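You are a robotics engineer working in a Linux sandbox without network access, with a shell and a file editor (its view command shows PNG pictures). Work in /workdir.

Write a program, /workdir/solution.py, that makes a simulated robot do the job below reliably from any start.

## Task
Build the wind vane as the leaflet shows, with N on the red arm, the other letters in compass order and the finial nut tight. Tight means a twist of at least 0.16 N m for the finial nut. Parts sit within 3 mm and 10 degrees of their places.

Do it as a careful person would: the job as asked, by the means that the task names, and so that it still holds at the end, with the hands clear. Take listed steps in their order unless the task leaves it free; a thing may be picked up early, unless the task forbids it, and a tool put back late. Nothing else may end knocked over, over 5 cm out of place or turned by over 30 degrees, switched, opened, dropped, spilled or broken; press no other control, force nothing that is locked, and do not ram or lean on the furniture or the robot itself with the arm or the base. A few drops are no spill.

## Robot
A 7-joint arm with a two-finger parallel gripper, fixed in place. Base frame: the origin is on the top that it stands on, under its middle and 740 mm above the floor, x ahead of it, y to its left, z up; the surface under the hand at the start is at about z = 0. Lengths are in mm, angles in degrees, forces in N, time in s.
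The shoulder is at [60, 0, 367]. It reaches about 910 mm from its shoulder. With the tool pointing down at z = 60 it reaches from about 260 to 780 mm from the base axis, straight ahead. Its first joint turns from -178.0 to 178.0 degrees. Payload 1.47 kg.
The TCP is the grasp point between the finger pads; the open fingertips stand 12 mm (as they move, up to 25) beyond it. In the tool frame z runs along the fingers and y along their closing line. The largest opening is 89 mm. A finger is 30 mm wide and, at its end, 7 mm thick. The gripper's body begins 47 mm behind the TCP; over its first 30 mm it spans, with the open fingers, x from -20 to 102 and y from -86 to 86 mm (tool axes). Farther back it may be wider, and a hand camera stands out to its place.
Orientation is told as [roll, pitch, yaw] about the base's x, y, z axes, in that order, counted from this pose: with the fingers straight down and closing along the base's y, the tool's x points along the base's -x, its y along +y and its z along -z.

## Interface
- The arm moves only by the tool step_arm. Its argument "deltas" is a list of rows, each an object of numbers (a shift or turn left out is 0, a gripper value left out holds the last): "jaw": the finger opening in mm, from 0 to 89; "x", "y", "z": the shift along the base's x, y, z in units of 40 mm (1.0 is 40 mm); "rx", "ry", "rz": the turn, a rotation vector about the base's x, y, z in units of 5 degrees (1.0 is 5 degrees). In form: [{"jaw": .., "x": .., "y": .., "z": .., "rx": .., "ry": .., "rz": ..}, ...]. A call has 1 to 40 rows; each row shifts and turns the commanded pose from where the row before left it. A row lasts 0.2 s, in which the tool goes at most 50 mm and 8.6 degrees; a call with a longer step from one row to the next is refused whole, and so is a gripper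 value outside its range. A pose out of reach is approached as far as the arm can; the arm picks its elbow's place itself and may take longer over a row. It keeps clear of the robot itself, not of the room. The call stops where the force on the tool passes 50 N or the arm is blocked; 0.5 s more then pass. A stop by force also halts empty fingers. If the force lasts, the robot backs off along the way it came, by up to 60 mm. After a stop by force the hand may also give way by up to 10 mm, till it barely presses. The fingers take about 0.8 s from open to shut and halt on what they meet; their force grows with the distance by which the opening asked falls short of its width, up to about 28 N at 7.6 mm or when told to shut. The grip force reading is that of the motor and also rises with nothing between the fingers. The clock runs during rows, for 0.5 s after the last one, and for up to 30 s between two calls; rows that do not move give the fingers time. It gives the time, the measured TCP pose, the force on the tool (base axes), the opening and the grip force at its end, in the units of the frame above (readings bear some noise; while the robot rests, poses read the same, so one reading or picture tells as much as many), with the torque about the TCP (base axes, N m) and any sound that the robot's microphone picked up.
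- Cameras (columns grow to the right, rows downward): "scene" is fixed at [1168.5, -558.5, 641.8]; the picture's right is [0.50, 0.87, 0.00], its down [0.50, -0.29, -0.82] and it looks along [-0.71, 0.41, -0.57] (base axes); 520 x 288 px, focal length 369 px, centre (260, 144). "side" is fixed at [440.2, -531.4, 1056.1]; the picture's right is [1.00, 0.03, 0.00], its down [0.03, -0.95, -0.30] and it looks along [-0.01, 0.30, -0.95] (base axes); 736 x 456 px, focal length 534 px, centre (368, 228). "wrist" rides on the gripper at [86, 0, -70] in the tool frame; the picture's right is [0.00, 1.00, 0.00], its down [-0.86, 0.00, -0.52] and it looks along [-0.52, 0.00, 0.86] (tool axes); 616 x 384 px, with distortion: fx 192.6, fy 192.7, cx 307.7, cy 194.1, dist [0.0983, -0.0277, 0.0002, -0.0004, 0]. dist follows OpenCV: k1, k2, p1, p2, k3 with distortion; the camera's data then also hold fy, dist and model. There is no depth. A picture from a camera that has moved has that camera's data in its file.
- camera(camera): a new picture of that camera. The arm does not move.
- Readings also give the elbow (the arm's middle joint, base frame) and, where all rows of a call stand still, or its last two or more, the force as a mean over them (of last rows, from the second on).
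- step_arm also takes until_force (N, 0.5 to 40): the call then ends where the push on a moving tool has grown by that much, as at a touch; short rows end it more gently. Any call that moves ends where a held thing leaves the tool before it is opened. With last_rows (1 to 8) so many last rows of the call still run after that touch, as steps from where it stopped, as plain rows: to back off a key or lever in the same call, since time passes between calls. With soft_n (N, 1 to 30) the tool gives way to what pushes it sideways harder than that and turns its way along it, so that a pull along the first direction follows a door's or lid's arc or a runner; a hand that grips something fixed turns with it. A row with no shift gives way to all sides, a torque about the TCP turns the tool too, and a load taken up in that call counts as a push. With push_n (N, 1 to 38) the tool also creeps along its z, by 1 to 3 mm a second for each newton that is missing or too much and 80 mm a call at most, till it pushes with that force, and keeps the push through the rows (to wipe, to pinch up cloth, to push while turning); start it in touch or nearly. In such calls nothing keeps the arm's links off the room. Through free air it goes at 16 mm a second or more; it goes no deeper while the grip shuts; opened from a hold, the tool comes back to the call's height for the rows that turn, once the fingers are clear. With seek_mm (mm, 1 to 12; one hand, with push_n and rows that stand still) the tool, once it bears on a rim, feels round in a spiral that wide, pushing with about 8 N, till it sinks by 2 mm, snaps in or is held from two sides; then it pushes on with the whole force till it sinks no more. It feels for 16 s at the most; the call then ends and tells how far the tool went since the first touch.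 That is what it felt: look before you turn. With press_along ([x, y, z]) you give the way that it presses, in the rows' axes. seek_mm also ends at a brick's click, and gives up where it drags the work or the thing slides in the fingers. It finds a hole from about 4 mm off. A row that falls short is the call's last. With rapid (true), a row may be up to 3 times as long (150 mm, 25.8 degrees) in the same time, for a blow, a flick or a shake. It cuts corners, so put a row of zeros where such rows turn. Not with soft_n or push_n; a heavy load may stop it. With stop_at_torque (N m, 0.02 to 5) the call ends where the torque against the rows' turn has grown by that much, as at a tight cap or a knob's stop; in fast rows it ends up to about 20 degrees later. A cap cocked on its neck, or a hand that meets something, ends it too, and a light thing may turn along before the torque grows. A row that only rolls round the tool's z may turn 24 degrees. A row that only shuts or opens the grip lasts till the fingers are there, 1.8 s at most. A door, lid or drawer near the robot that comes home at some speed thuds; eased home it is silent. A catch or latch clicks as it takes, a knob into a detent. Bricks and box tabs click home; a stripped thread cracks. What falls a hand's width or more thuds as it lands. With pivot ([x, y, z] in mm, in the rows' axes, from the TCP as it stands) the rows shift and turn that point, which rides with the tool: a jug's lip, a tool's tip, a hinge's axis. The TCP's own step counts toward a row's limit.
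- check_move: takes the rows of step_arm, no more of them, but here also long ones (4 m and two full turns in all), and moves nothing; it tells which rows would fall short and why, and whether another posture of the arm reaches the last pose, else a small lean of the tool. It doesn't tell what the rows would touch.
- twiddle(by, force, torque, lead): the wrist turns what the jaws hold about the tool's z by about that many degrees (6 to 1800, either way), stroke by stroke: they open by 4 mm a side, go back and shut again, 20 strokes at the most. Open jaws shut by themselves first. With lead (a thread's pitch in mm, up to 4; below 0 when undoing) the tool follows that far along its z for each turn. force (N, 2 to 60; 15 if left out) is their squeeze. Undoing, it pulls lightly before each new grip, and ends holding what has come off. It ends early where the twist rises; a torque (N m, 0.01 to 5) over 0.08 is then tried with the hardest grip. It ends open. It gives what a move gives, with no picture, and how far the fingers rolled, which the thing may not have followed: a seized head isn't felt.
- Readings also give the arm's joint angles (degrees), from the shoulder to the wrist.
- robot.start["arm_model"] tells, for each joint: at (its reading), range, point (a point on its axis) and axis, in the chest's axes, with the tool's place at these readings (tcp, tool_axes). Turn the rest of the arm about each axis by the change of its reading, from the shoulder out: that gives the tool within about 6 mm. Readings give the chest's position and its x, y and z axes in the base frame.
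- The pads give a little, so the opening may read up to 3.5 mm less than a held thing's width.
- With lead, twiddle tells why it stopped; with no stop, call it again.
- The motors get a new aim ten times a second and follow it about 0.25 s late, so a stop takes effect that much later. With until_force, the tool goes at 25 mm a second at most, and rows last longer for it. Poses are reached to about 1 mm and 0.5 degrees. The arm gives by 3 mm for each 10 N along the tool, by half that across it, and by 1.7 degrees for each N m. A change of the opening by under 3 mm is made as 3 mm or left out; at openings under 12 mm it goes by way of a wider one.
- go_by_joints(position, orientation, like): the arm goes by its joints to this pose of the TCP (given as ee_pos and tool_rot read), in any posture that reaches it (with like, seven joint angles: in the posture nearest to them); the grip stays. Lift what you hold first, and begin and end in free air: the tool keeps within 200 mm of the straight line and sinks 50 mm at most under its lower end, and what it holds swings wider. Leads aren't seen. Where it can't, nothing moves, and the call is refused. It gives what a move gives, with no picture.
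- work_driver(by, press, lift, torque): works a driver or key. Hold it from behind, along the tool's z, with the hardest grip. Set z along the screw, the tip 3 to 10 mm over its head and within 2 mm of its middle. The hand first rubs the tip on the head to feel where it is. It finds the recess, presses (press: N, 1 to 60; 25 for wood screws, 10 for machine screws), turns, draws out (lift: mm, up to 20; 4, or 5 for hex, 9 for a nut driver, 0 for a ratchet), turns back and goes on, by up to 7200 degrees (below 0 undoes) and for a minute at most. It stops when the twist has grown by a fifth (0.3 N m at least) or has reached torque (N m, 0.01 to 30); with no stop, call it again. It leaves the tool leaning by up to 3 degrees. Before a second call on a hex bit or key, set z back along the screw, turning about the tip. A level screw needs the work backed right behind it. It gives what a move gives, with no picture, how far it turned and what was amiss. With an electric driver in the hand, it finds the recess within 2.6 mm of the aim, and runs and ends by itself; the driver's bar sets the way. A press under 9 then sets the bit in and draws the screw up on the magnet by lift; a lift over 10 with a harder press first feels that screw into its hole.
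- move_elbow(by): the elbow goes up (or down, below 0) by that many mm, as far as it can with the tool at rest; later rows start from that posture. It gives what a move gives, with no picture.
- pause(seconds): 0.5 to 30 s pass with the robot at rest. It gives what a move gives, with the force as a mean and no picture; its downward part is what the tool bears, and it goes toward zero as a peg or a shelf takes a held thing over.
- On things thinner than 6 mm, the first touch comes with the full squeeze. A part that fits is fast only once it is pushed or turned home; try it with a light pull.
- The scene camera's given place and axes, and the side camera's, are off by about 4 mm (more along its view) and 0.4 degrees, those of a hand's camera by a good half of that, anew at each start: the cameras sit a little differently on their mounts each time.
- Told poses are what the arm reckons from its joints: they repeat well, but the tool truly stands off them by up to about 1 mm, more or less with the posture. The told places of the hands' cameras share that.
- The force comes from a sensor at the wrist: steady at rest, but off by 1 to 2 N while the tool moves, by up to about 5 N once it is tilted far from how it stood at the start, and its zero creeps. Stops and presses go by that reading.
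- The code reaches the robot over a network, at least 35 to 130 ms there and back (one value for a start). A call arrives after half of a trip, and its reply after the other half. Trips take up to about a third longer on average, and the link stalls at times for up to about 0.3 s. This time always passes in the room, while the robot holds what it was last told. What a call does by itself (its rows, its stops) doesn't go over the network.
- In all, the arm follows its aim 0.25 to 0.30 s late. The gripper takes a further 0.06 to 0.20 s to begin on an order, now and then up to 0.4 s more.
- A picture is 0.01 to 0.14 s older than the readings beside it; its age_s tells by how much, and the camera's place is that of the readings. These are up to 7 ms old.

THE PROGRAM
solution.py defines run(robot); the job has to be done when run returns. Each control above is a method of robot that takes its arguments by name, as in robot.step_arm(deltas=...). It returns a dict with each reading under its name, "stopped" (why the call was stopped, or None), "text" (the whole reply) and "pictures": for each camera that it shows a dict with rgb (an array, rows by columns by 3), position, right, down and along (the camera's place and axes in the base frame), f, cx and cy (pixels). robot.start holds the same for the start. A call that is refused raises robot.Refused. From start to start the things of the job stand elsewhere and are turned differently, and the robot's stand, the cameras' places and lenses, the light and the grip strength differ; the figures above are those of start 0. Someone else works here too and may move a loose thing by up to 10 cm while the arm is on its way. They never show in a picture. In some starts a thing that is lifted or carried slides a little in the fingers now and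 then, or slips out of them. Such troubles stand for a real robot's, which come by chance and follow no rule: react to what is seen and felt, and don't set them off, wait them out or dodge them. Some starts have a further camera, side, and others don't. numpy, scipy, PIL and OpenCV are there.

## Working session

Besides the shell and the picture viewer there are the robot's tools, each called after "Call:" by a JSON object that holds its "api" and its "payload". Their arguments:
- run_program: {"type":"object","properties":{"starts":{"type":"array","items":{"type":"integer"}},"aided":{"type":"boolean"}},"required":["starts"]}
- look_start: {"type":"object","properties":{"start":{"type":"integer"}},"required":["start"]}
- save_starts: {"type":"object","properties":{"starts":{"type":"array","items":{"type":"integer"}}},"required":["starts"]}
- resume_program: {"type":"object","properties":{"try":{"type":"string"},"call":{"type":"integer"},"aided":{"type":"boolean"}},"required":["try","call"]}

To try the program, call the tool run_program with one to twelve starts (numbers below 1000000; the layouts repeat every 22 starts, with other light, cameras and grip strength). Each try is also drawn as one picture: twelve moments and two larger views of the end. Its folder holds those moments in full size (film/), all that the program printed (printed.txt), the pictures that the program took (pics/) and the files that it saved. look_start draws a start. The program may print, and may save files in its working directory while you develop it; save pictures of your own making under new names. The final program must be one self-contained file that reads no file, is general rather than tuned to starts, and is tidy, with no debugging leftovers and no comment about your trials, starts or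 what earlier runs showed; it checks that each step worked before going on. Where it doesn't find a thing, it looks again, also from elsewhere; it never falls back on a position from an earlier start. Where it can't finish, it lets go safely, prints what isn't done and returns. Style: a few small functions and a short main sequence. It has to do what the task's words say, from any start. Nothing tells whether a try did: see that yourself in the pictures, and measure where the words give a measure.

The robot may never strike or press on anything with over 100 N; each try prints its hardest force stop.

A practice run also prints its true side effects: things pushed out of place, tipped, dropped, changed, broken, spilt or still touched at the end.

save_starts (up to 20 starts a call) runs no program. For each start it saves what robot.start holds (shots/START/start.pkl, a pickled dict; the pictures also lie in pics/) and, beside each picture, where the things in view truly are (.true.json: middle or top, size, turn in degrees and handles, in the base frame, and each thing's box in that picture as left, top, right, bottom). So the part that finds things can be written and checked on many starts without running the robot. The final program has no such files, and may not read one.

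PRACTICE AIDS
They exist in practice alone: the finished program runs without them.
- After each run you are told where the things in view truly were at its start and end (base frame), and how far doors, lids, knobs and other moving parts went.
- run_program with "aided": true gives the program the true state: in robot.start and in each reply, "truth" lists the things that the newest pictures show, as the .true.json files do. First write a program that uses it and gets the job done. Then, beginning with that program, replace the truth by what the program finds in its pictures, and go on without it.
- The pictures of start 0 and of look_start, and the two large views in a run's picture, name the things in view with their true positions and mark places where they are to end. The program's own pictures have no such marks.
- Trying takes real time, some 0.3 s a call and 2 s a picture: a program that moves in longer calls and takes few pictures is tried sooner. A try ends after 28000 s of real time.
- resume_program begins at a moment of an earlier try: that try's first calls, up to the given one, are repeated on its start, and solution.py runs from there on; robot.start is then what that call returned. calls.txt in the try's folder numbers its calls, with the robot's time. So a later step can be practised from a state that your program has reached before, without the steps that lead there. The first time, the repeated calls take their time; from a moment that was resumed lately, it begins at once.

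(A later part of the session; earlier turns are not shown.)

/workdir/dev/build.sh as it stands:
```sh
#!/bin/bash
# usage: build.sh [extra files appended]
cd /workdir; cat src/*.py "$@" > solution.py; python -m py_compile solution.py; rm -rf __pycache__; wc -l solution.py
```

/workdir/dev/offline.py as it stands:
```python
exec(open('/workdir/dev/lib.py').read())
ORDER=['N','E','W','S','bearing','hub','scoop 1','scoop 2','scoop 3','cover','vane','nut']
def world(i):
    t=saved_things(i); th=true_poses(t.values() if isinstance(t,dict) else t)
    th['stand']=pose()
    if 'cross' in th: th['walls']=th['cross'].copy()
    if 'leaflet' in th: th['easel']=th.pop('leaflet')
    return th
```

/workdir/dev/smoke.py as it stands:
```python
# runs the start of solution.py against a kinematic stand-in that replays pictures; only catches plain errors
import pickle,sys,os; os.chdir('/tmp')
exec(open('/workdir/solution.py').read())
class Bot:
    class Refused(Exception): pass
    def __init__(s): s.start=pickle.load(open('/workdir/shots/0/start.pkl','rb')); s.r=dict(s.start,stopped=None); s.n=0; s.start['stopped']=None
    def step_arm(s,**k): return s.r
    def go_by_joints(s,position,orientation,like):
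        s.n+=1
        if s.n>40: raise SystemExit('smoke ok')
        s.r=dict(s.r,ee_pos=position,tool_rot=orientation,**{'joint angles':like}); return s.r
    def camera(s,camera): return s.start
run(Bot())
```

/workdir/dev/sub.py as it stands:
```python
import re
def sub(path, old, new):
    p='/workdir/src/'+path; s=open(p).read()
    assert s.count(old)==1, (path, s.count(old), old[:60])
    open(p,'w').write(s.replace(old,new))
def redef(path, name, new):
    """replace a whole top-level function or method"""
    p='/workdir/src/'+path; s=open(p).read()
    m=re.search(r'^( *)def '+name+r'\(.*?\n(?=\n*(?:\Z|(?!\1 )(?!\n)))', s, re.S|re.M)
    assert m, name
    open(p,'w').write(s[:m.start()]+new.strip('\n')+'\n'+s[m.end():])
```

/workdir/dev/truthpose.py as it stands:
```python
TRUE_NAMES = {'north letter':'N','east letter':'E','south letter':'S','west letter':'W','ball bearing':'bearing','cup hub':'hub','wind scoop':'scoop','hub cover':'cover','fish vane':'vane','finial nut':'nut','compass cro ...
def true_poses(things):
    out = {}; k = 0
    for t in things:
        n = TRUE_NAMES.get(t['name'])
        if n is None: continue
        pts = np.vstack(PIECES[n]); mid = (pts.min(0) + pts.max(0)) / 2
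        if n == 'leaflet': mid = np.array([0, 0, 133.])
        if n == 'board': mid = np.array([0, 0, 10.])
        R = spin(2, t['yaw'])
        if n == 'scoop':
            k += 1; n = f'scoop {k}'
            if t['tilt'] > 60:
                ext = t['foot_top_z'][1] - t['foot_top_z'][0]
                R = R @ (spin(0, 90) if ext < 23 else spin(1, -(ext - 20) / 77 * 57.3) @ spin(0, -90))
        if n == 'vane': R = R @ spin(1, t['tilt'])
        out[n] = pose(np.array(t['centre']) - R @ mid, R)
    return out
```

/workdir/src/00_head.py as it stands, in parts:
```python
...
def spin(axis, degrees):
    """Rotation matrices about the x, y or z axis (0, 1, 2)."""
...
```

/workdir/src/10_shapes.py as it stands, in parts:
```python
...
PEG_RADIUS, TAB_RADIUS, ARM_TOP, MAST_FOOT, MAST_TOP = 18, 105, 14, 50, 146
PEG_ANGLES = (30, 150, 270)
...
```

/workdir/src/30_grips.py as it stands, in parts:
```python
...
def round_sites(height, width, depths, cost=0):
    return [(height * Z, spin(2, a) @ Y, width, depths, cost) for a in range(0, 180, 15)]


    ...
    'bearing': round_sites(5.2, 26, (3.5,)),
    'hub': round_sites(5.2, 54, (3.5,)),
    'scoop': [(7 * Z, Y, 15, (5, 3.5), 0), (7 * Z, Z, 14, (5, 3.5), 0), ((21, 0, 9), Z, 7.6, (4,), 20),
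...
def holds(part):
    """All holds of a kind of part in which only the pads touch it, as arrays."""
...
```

```bash
cd /workdir && cat src/00_head.py src/20_reach.py src/40_arm.py src/45_viewpoints.py
```

```text
"""Builds the wind vane of the leaflet.

Every thing on the bench has a model made of convex pieces, which is fitted to the hand
camera's pictures. Grasps and paths are planned against these models. Each part is looked at,
picked, looked at in the hand, felt onto its seat and looked at again. Lengths are in mm,
angles in degrees; a pose is a 4 x 4 matrix in the base frame.
"""
from collections import Counter, namedtuple
from contextlib import suppress
from functools import cache, cached_property
from itertools import islice, product

import cv2
import numpy as np
from scipy.sparse.csgraph import dijkstra
from scipy.spatial import ConvexHull, cKDTree
from scipy.spatial.transform import Rotation

X, Y, Z = np.eye(3)
inverse, norm = np.linalg.inv, np.linalg.norm
RANDOM = np.random.default_rng(1)


class Trouble(Exception):
    """A step did not work out."""


# ---------------------------------------------------------------- poses

def unit(v):
    return v / (norm(v, axis=-1, keepdims=True) + 1e-12)


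def spin(axis, degrees):
    """Rotation matrices about the x, y or z axis (0, 1, 2)."""
    angle = np.radians(degrees)
    i, j = (axis + 1) % 3, (axis + 2) % 3
    R = np.zeros(np.shape(angle) + (3, 3))
    R[..., axis, axis] = 1
    R[..., i, i] = R[..., j, j] = np.cos(angle)
    R[..., j, i], R[..., i, j] = np.sin(angle), -np.sin(angle)
    return R


def pose(at=(0, 0, 0), R=np.eye(3)):
    T = np.zeros(np.broadcast_shapes(np.shape(at)[:-1], R.shape[:-2]) + (4, 4))
    T[..., :3, :3], T[..., :3, 3], T[..., 3, 3] = R, at, 1
    return T


def yawed(degrees):
    return pose(R=spin(2, degrees))


def shifted(T, by):
    return pose(by) @ T


def backed(tool, by):
    return tool @ pose(-by * Z)


def apply(T, points):
    return points @ T[..., :3, :3].swapaxes(-1, -2) + T[..., None, :3, 3]


def turn_matrix(vector):
    return Rotation.from_rotvec(vector, degrees=True).as_matrix()


def turn_between(A, B):
    """The rotation vector, in base axes, that turns pose A into pose B."""
    return Rotation.from_matrix(B[..., :3, :3] @ A[..., :3, :3].swapaxes(-1, -2)).as_rotvec(degrees=True)


def gap(A, B):
    """Distance and angle between two poses."""
    return norm(A[..., :3, 3] - B[..., :3, 3], axis=-1), norm(turn_between(A, B), axis=-1)


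def heading(v):
    return np.degrees(np.arctan2(v[1], v[0]))


def between(A, B, step, turn):
    """Evenly spaced poses from A (left out) to B."""
    count = int(np.ceil(max(*np.divide(gap(A, B), (step, turn)), 1)))
    shift, vector = B[:3, 3] - A[:3, 3], turn_between(A, B)
    return [pose(A[:3, 3] + t * shift, turn_matrix(t * vector) @ A[:3, :3])
            for t in np.arange(1, count + 1) / count]




# ---------------------------------------------------------------- the robot's shape and reach

SHOULDER = np.array([60, 0, 367.])
UPPER, FORE, HAND = np.array([(52.5, 0, 293), (-77.5, 0, 342.5), (-76, 0, 246.8)])
JOINT_MIN = np.array([-168, -100, -168, 36, -168, -75, -168])
JOINT_MAX = np.array([168, 100, 168, 174, 168, 135, 168])
LEAST_WRIST, MOST_SWIVEL = -5, 60
DOWN = np.diag([-1., 1, -1])
REFUSED_POSTURES = []


def frames(q):
    """The poses of the seven joints in the postures q; the last is the tool's."""
    R, at, found = np.eye(3), SHOULDER, []
    for i, link in enumerate((0 * Z, 0 * Z, 0 * Z, UPPER, FORE, 0 * Z, HAND)):
        at = at + R @ link
        R = R @ spin(2 - i % 2, q[..., i] + 180 * (i == 6))
        found.append(pose(at, R))
    return np.stack(found, -3)


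def warp(q, offsets):
    """What turns a pose that is reckoned from the joint readings q into the true one."""
    return frames(q + offsets)[6] @ inverse(frames(np.array(q))[6])


def postures(tool):
    """Postures that reach a pose, for many angles of the last joint."""
    q7 = np.arange(JOINT_MIN[6], JOINT_MAX[6], 3.)
    R6 = tool[:3, :3] @ spin(2, 180 - q7)
    span = tool[:3, 3] - R6 @ HAND - SHOULDER
    bend = ((span ** 2).sum(1) - UPPER @ UPPER - FORE @ FORE) / (2 * norm(UPPER) * norm(FORE))
    q4 = np.degrees(np.arccos(np.clip(bend, -1, 1)) + np.arccos(unit(UPPER) @ unit(FORE)))
    sin, _, cos = unit(spin(1, -q4) @ UPPER + FORE).T[..., None]
    u, y6 = unit(span), R6[:, :, 1]
    rise = (u * y6).sum(1, keepdims=True)
    across = unit(y6 - u * rise)
    share = -cos / sin * rise / np.sqrt(np.maximum(1 - rise ** 2, 1e-9))
    found = []
    for side, flip in product((1, -1), (1, -1)):
        aside = side * np.sqrt(np.clip(1 - share ** 2, 0, 1)) * np.cross(u, across)
        z4 = cos * u + sin * (share * across + aside)
        x4 = (u - cos * z4) / sin
        R4 = np.stack([x4, np.cross(z4, x4), z4], -1)
        R3, W = R4 @ spin(1, -q4), R4.swapaxes(1, 2) @ R6
        q1, q3 = np.arctan2(flip * R3[:, 1, 2], flip * R3[:, 0, 2]), np.arctan2(flip * R3[:, 2, 1], -flip * R3[:, 2, 0])
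        q5, q6 = np.arctan2(-W[:, 0, 1], W[:, 1, 1]), np.arctan2(-W[:, 2, 0], W[:, 2, 2])
        q2 = flip * np.arccos(np.clip(R3[:, 2, 2], -1, 1))
        q = np.column_stack([*np.degrees([q1, q2, q3]), q4, *np.degrees([q5, q6]), q7])
        found.append(q[(abs(bend) < 1) & (abs(share[:, 0]) < 1)])
    found = np.vstack(found)
    return found[slack(found) > 0]


def slack(q):
    """How far a posture is within those that the robot takes as asked: elbow up and not folded, wrist not flipped."""
    elbow, wrist = np.moveaxis(frames(q)[..., 3:5, :3, 3] - SHOULDER, -2, 0)
    swivel = np.degrees(np.arccos((unit(np.cross(wrist, elbow)) * unit(np.cross(wrist, Z))).sum(-1)))
    folded = np.interp(abs(q[..., 4] + 40), (65, 90), (166, 159))
    return np.min([play(q), q[..., 5] - LEAST_WRIST, MOST_SWIVEL - swivel, folded - q[..., 3],
                   *[abs(q - refused)[..., 3:6].max(-1) - 8 for refused in REFUSED_POSTURES]], 0)


def play(q):
    """How far the joints are from their limits."""
    return np.minimum(q - JOINT_MIN, JOINT_MAX - q).min(-1)


def in_reach(tools):
    x, y, z = np.einsum('...i,...ij->j...', SHOULDER - tools[..., :3, 3], tools[..., :3, :3])
    return np.hypot(np.hypot(x, y) + HAND[0], z + HAND[2]) < 640


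def track(q, goal):
    """The postures that q turn into when the tool goes to a goal nearby with the least motion."""
    for _ in range(3):
        F = frames(q)
        axes = np.stack([F[:, i, :3, 2 - i % 2] for i in range(7)], 1)
        J = np.dstack([np.cross(axes, F[:, 6:, :3, 3] - F[:, :, :3, 3]), 300 * axes])
        miss = np.hstack([goal[..., :3, 3] - F[:, 6, :3, 3], 300 * np.radians(turn_between(F[:, 6], goal))])
        q = q + np.degrees(J @ np.linalg.solve(J.swapaxes(1, 2) @ J + 25 * np.eye(6), miss[..., None]))[..., 0]
    return q


def tip(opening):
    """How far the fingertips stand beyond the TCP."""
    return np.sqrt(55 ** 2 - (opening / 2 - 9) ** 2) - 29.6


def balls(x, y, z, radius):
    return np.array([(*at, radius) for at in product(x, y, z)], float)


CAMERA = balls([90], [0], [-83], 30)
BODY = np.vstack([
    balls((-16, 16), range(-32, 33, 8), [-49], 6), balls((-4, 4), (-32, -16, 0, 16, 32), [-65], 20),
    balls([0], (-16, 16), (-105, -130, -155, -180), 42),
    balls([-44], [0], (-100, -115), 22), CAMERA, balls([60], [0], [-108], 22)])
LINKS = {2: np.vstack([balls([0], [0], [190], 68), balls([52], (-35, 35), [293], 70)]),
         3: np.vstack([balls([-77], [0], (40, 90, 140), 58), balls([-30], [-65], (0, 40, 80), 58)]),
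         4: np.vstack([balls([0], [0], (-165, -125, -40, 0), 54), balls([0], [-55], (-110, -70, -30, 5), 52)]),
         6: balls([0], [0], (-215, -250, -280), 52)}


@cache
def hand_balls(opening):
    """The hand as balls in the tool's frame: rows of x, y, z and radius."""
    side, end, both = opening / 2, tip(opening), np.array([-1, 1])
    return np.vstack([
        BODY, balls(np.linspace(-12.5, 12.5, 6), both * (side + 3.5), end - 3.5 - 5 * np.arange(8), 3.5),
        balls((-3, 3), both * (side + 6.5), end - 17.5 - 7 * np.arange(5), 6.5),
        balls([0], both * (side + 20), [end - 56], 15), balls([0], both * (0.7 * side + 41), (end - 68, end - 85), 15)])


def load_balls(name, held):
    points = thinned(apply(held, surface(name)), 7)
    return np.column_stack([points, np.full(len(points), 2)])


def lowest(poses, shape):
    return (poses[..., 2, :3] @ shape[:, :3].T - shape[:, 3]).min(-1) + poses[..., 2, 3]


class Space:
    """The free room among some things, above a floor."""

    def __init__(self, things, floor=0):
        self.tree = cKDTree(np.vstack([apply(T, surface(name)) for name, T in things.items()]))
        self.floor = floor

    def room(self, poses, shape):
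        """The gap round a shape of balls, for each of its poses; it is told up to 20 mm."""
        gaps = np.full(poses.shape[:-2], 20.)
        for group in filter(len, (shape[shape[:, 3] < 10], shape[shape[:, 3] >= 10])):
            centres = apply(poses, group[:, :3])
            near = self.tree.query(centres, distance_upper_bound=group[:, 3].max() + 20)[0]
            gaps = np.minimum(gaps, (np.minimum(near, centres[..., 2] - self.floor) - group[:, 3]).min(-1))
        return gaps

    def arm_room(self, q):
        F = frames(q)
        upper_arm = apply(F[..., 2, :, :], LINKS[2][:, :3])[..., None, :]
        body = apply(F[..., 6, :, :], BODY[::3, :3])[..., None, :, :]
        return np.min([norm(upper_arm - body, axis=-1).min((-1, -2)) - 140,
                       *[self.room(F[..., i, :, :], shape) for i, shape in LINKS.items()]], 0)

    def ways(self, *path):
        """The postures from which the arm can follow a path, and how awkward each one is."""
        first = q = postures(path[0])
        ease = slack(q)
        for A, B in zip(path, path[1:] + path[-1:]):
            for goal in between(A, B, 30, 10) if len(q) else ():
                q = track(q, goal)
                ease = np.where(gap(frames(q)[:, 6], goal)[0] < 0.5, np.minimum(ease, play(q)), 0)
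            good = (ease > 0) & (self.arm_room(q) > 10)
            first, q, ease = first[good], q[good], ease[good]
        good = self.arm_room(first) > 10
        first, ease = first[good], ease[good]
        return first, 6 * np.maximum(20 - ease, 0) + np.maximum(abs(first[:, 1:3]) - (70, 40), 0) @ (1.5, 2)


def joint_steps(a, b, degrees):
    """Evenly spaced postures from a (left out) to b."""
    count = int((abs(b - a) * (1, 1, 1, 1, 0.7, 0.7, 0.5)).max() / degrees) + 1
    return np.linspace(a, b, count + 1)[1:]


def route(space, shape, start, goals, awkward, floor):
    """Postures that lead from start to one of the goals by free, straight moves of the joints."""
    if not len(goals):
        raise Trouble('out of reach')
    weights, ends = np.array([1.2, 1.5, 1, 1, 0.7, 0.7, 0.4]), frames(np.array([start, goals[0]]))[:, 6]

    def room(q):
        """Away from both ends the hand also keeps above the floor, under which things may have been moved."""
        tools = frames(q)[:, 6]
        funnel = lowest(ends, shape) - 25 + 0.6 * norm(tools[:, None, :2, 3] - ends[:, :2, 3], axis=-1)
        return np.min([space.arm_room(q), space.room(tools, shape), lowest(tools, shape) - funnel.min(1).clip(max=floor)], 0)

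    def free(a, b, widening):
        """A move may begin or end in a narrow place, but has to keep clear in between."""
        steps = joint_steps(nodes[a], nodes[b], 1.2)
        gone = widening * np.arange(len(steps))
        needed = np.minimum(margin[a] + gone, margin[b] + gone[::-1]).clip(max=12)
        return all((room(steps[::stride]) > needed[::stride]).all() for stride in (-6, 1))

    near = np.argsort(norm((goals - start) * weights, axis=1) + awkward)[:36:3]
    layers = [np.vstack([start, goals[near]])]
    for _ in range(5):
        layers.append(track(layers[-1], shifted(frames(layers[-1])[:, 6], 45 * Z)))
    mixed = layers[3][0] + RANDOM.random((200, 1)) * (RANDOM.choice(layers[3][1:], 200) - layers[3][0])
    vias = np.vstack([*layers[1:], track(layers[0], backed(frames(layers[0])[:, 6], 45)), RANDOM.normal(mixed, 20),
                      RANDOM.normal(start, 10, (60, 7)), RANDOM.normal(RANDOM.choice(layers[0][1:], 60), 10)])
    nodes = np.vstack([layers[0], vias[(play(vias) > -3) & (room(vias) > 16)]])
    margin, risk = room(nodes) - 2, 15 * np.maximum(-slack(nodes), 0)
    for widening in (0.6, 0):
        lengths, checked = norm((nodes[:, None] - nodes) * weights, axis=2) + 20 + risk, set()
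        for _ in range(300):
            far, before = dijkstra(lengths, indices=0, return_predecessors=True)
            path = [1 + np.argmin(far[1:1 + len(near)] + awkward[near])]
            if np.isinf(far[path[0]]):
                break
            while path[0]:
                path.insert(0, before[path[0]])
            moves = set(zip(path, path[1:])) - checked
            if not moves:
                return nodes[path]
            checked |= moves
            for a, b in moves:
                lengths[a, b] *= 1 + max(-slack(joint_steps(nodes[a], nodes[b], 10)).min(), 0) / 10
                if not free(a, b, widening):
                    lengths[a, b] = 0
                    lengths[a] *= 1.1
                    lengths[:, b] *= 1.1
    raise Trouble('no free way for the arm')


# ---------------------------------------------------------------- driving the arm

def told_pose(reply):
    return pose(reply['ee_pos'], Rotation.from_euler('xyz', reply['tool_rot'], degrees=True).as_matrix() @ DOWN)


class Arm:
    """The arm with its newest readings, which are corrected by the offsets of its joints."""

    def __init__(self, robot):
        self.robot, self.offsets = robot, np.zeros(7)
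        self.note(robot.start)

    def note(self, reply):
        """Takes the readings of a reply and tells why its call was stopped, if it was."""
        self.tool = warp(reply['joint angles'], self.offsets) @ told_pose(reply)
        self.joints = reply['joint angles'] + self.offsets
        self.opening, self.force = reply['gripper_width'], np.array(reply['wrist_force'])
        self.reply = reply
        return reply['stopped']

    def rows(self, goal, step):
        count = min(len(between(self.tool, goal, step, 6)), 40)
        change = np.r_[(goal - self.tool)[:3, 3] / 40, turn_between(self.tool, goal) / 5] / count
        return [dict(zip(('x', 'y', 'z', 'rx', 'ry', 'rz'), change.tolist()))] * count

    def move(self, goal, step=20, **options):
        """Goes straight to a pose."""
        return self.note(self.robot.step_arm(deltas=self.rows(goal, step), **options))

    def nudge(self, *shifts):
        """Shifts the aim a little, step by step, and rests, so that the force reads true."""
        rows = [dict(zip('xyz', np.divide(shift, 40).tolist())) for shift in shifts]
        return self.note(self.robot.step_arm(deltas=rows + [{}, {}]))

    def rest(self):
        """The force that the sensor reads at rest."""
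        self.nudge()
        return self.force

    def circle(self, radius):
        angles = np.linspace(0, 2 * np.pi, 11)
        ring = radius * np.column_stack([np.cos(angles), np.sin(angles), 0 * angles])
        return self.nudge(*np.diff([0 * Z, *ring, 0 * Z], axis=0))

    def orbit(self, centre, degrees):
        """Goes gently round an upright axis."""
        count = int(abs(degrees) / 2) + 1
        return self.note(self.robot.step_arm(deltas=[{'rz': float(degrees) / 5 / count}] * count, until_force=3,
                                             pivot=((centre - self.tool[:3, 3]) * (1, 1, 0)).tolist()))

    def jaws(self, opening):
        return self.note(self.robot.step_arm(deltas=[{'jaw': float(min(opening, 89))}]))

    def empty(self):
        return self.opening < 2

    def holds(self, hold):
        return abs(self.opening - hold.width) < min(4, hold.width / 2)

    def hop(self, q):
        """Goes by the joints to a posture nearby, and tells whether the robot took that posture."""
        goal = frames(q - self.offsets)[6]
        angles = Rotation.from_matrix(goal[:3, :3] @ DOWN).as_euler('xyz', degrees=True)
        try:
            reply = self.robot.go_by_joints(position=goal[:3, 3].tolist(), orientation=angles.tolist(),
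                                            like=(q - self.offsets).tolist())
        except self.robot.Refused:
            if abs(self.joints - q).max() < 30:
                REFUSED_POSTURES.append(q)
            return False
        if stop := self.note(reply):
            raise Trouble(stop)
        return (gap(frames(self.joints), frames(q))[1] < [60] * 2 + [18] * 5).all()

    def travel(self, space, shape, *path, floor=50):
        """Goes round everything to the start of a path, in a posture that can follow it."""
        for stride in (45, 35, 25, 20, 15, 10):
            nodes = route(space, shape, self.joints, *space.ways(*path), floor)
            if all(self.hop(q) for a, b in zip(nodes, nodes[1:]) for q in joint_steps(a, b, stride)):
                return
        raise Trouble('the robot refuses every way')


def viewpoints(space, arm, mount, target, way, distance, floor):
    """Tool poses from which the hand camera sees a target from about that way and distance, the best first."""
    count = 3000
    ways = unit(unit(way) + RANDOM.normal(0, 0.9, (count, 3)) * RANDOM.random((count, 1)))
    farther = 1 + 0.9 * RANDOM.random(count) ** 2
    right = unit(np.cross(ways, RANDOM.normal(size=(count, 3))))
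    axes = np.stack([right, np.cross(right, ways), -ways], -1) @ spin(0, RANDOM.uniform(-22, -4, count))
    eyes = target + ways * distance * farther[:, None]
    tools = pose(eyes, axes) @ inverse(mount)
    cost = np.degrees(np.arccos(ways @ unit(way))) + 70 * (farther - 1) + lean(tools) ** 2 / 150
    cost += 0.06 * gap(tools, arm.tool)[1]
    hand = hand_balls(round(arm.opening))
    rows = np.flatnonzero(in_reach(tools) & (ways[:, 2] > 0.3) & (lowest(tools, hand) > floor + 15))
    rows = rows[np.argsort(cost[rows])[:600]]
    rows = rows[space.room(tools[rows], hand) > 15]
    sight = np.linspace(eyes[rows], target + 50 * ways[rows], 16)
    rows = rows[space.tree.query(sight, distance_upper_bound=8)[0].min(0) > 7]
    found = []
    for i in rows:
        q, awkward = space.ways(tools[i])
        if len(q):
            found.append((cost[i] + 0.08 * (norm(q - arm.joints, axis=1) + awkward).min(), i))
        if len(found) == 6:
            break
    return [tools[i] for _, i in sorted(found)]
```

```bash
cd /workdir && grep -n "STOP" runs/039_start103/log.txt | sed -n 2p | cut -c150-400; awk '$1>=1066 && $1<=1076' runs/039_start103/log.txt | cut -c1-150; grep -h "turn_hub" -A1 runs/03[4-9]*/log.txt | grep -c STOP; grep -h "^ *[0-9]* *turn_hub" runs/03[4-9]*/log.txt | wc -l
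```

```text
ng as the tool got [574.2  33.7 101.2] [0.5 1.  0.9] 36.0
 1066     . [-0.  -0.1 -0.9] [580.6  31.  108.7] F [0.6 0.8 0.6] 36.0
 1067     . [ 0.  -0.1 -0.9] [580.6  31.1 107.6] F [0.4 0.9 0.4] 36.0
 1068     . [ 0. -0. -4.] [580.6  31.1 104.1] F [0.4 1.1 0.5] 36.0
 1070     . [ 0.  -0.  -0.9] [580.4  31.  103.2] F [0.5 1.2 0.5] 36.0
 1071     . [ 0.   0.  -0.9] [580.5  31.1 102.2] F [0.4 1.2 0.6] 36.0
 1073     . [ 0.   0.  -0.9] [580.5  31.1 102.2] F [0.5 1.3 0.5] 36.0
 1074     . [ 0.   0.  -0.9] [580.4  31.1 101. ] F [0.6 1.  1.4] 36.0
 1074    -> lower True 0s
 1074    turn_hub Hold(w36 c90 skew0)
 1076     STOP stopped in row 4: the force on the tool changed by as much as was asked; the commanded pose now lies on the row's line, as far along as
 1076    release scoop 3 Hold(w36 c90 skew0)
4
87
```

```bash
cd /workdir && cp src/30_grips.py /tmp/30_before.py && python - <<'EOF'
exec(open('/workdir/dev/sub.py').read())
sub('30_grips.py',"    'hub': round_sites(5.2, 54, (3.5,)),","    'hub': round_sites(5.2, 54, (3.5,)) + [(R @ (PEG_RADIUS, 0, 14), R @ Y, 6, (4, 2.5), 70) for R in spin(2, PEG_ANGLES)],")
EOF
cat > /tmp/v.py <<'EOF'
exec(open('/workdir/dev/offline.py').read())
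h=holds('hub'); print(len(h.width),(h.width<10).sum())
EOF
python /tmp/v.py; OMP_NUM_THREADS=1 python dev/moved.py 0 10 18 46 33
```

```text
6266 218
10 3 hub NONE [ 898. -176.] r915 easel 209 3s
18 4 hub stage [634. 636.] r898 easel 384 1s
33 9 hub stage [ 890. -149.] r902 easel 147 1s
46 13 hub stage [870. 225.] r898 easel 299 1s
```

```bash
cd /workdir && head -20 dev/drops.py; (OMP_NUM_THREADS=1 timeout 500 python dev/drops.py 1 hub > /tmp/a1.txt 2>&1 & OMP_NUM_THREADS=1 timeout 500 python dev/drops.py 2 hub > /tmp/a2.txt 2>&1; wait); cut -c1-200 /tmp/a1.txt /tmp/a2.txt | head -40
```

```text
exec(open('/workdir/dev/offline.py').read())
def solve(th,name):
    out=[]; t=time.time()
    for k in range(5):
        if p:=direct_plan(th,name): return out+['direct w%.0f %.0f/%.0f'%(p.hold.width,lean(th[name]@p.hold.aim),lean(p.place@p.hold.tool)),'%.0fs'%(time.time()-t)]
        for on in (direct_plan,staging_plan,None):
            if p:=staging_plan(th,name,on): break
        else: return out+['NONE','%.0fs'%(time.time()-t)]
        out.append('%s w%.0f c%.0f %.0f/%.0f up%s'%(on and on.__name__[:3],p.hold.width,p.hold.cost,lean(th[name]@p.hold.aim),lean(p.place@p.hold.tool),p.place[2,:3].round(1)))
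        th[name]=p.end
        if not on and k>0: return out+['STUCK','%.0fs'%(time.time()-t)]
    return out+['LONG']
def classes(part):
    out=[]
    for T in rests(part)[:len(rests(part))//(2 if part=='scoop' else 1)]:
        u=T[2,:3] if part not in('bearing','cover','nut','hub') else T[2,2:3]
        if all(norm(u-v)>(.3 if len(u)>1 else .07) for v,_ in out): out.append((u,T))
    return [T for _,T in out]
if __name__=='__main__':
  rng=np.random.default_rng(int(sys.argv[1]))
hub 6 [-0.  -0.6 -0.8] r309 ['dir w54 c14 13/70 up[ 0.  -0.9  0.5]', 'direct w54 40/40', '3s']
hub 7 [ 0.7 -0.4 -0.5] r523 ['dir w54 c15 21/60 up[ 0.6 -0.3  0.8]', 'direct w54 40/40', '2s']
hub 9 [ 0.4  0.2 -0.9] r684 ['dir w54 c29 30/60 up[0.7 0.4 0.5]', 'direct w54 40/40', '1s']
hub 7 [ 0.1 -1.   0. ] r635 ['direct w54 30/60', '0s']
hub 0 [-0.1 -0.  -1. ] r305 ['dir w54 c19 25/60 up[-0.9 -0.5  0. ]', 'direct w54 36/70', '3s']
hub 6 [-0.  -0.6 -0.8] r334 ['dir w54 c33 63/40 up[ 0.  -0.6  0.8]', 'direct w54 40/40', '2s']
hub 10 [ 0.7 -0.4 -0.5] r303 ['dir w54 c8 31/30 up[ 0.8 -0.4  0.5]', 'direct w54 40/40', '2s']
hub 5 [ 0.4  0.2 -0.9] r560 ['dir w54 c23 30/60 up[0.7 0.4 0.5]', 'direct w54 40/40', '2s']
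hub 13 [ 0.1 -1.   0. ] r489 ['direct w54 30/60', '1s']
hub 9 [-0.1 -0.  -1. ] r692 ['dir w54 c29 36/50 up[-0.9  0.5  0. ]', 'direct w54 33/60', '2s']
hub 10 [-0.  -0.6 -0.8] r321 ['dir w54 c23 53/30 up[ 0.  -0.9  0.5]', 'direct w54 40/40', '3s']
hub 3 [ 0.7 -0.4 -0.5] r388 ['direct w54 63/60', '1s']
hub 0 [ 0.4  0.2 -0.9] r552 ['dir w54 c23 30/60 up[0.7 0.4 0.5]', 'direct w54 40/40', '3s']
hub 6 [ 0.1 -1.   0. ] r615 ['direct w54 30/60', '1s']
hub 7 [-0.1 -0.  -1. ] r397 ['dir w54 c29 35/50 up[-0.9 -0.5  0. ]', 'direct w54 30/60', '5s']
hub 9 [-0.  -0.6 -0.8] r642 ['dir w54 c25 33/50 up[ 0.  -0.9  0.5]', 'direct w54 40/40', '2s']
hub 9 [ 0.7 -0.4 -0.5] r691 ['dir w54 c15 21/60 up[ 0.6 -0.3  0.8]', 'direct w54 40/40', '1s']
hub 6 [ 0.4  0.2 -0.9] r469 ['dir w54 c23 30/60 up[0.7 0.4 0.5]', 'direct w54 40/40', '3s']
hub 0 [ 0.1 -1.   0. ] r554 ['direct w54 31/60', '1s']
hub 5 [-0.1 -0.  -1. ] r366 ['dir w54 c19 25/60 up[-0.9 -0.5  0. ]', 'direct w54 30/60', '3s']
```

```bash
cd /workdir && dev/build.sh dev/truthpose.py dev/wrap.py && OMP_NUM_THREADS=1 python dev/smoke.py; df -h /workdir | tail -1
```

```text
1931 solution.py
/dev/vda        252G  2.8G   79G   4% /smoke ok
```

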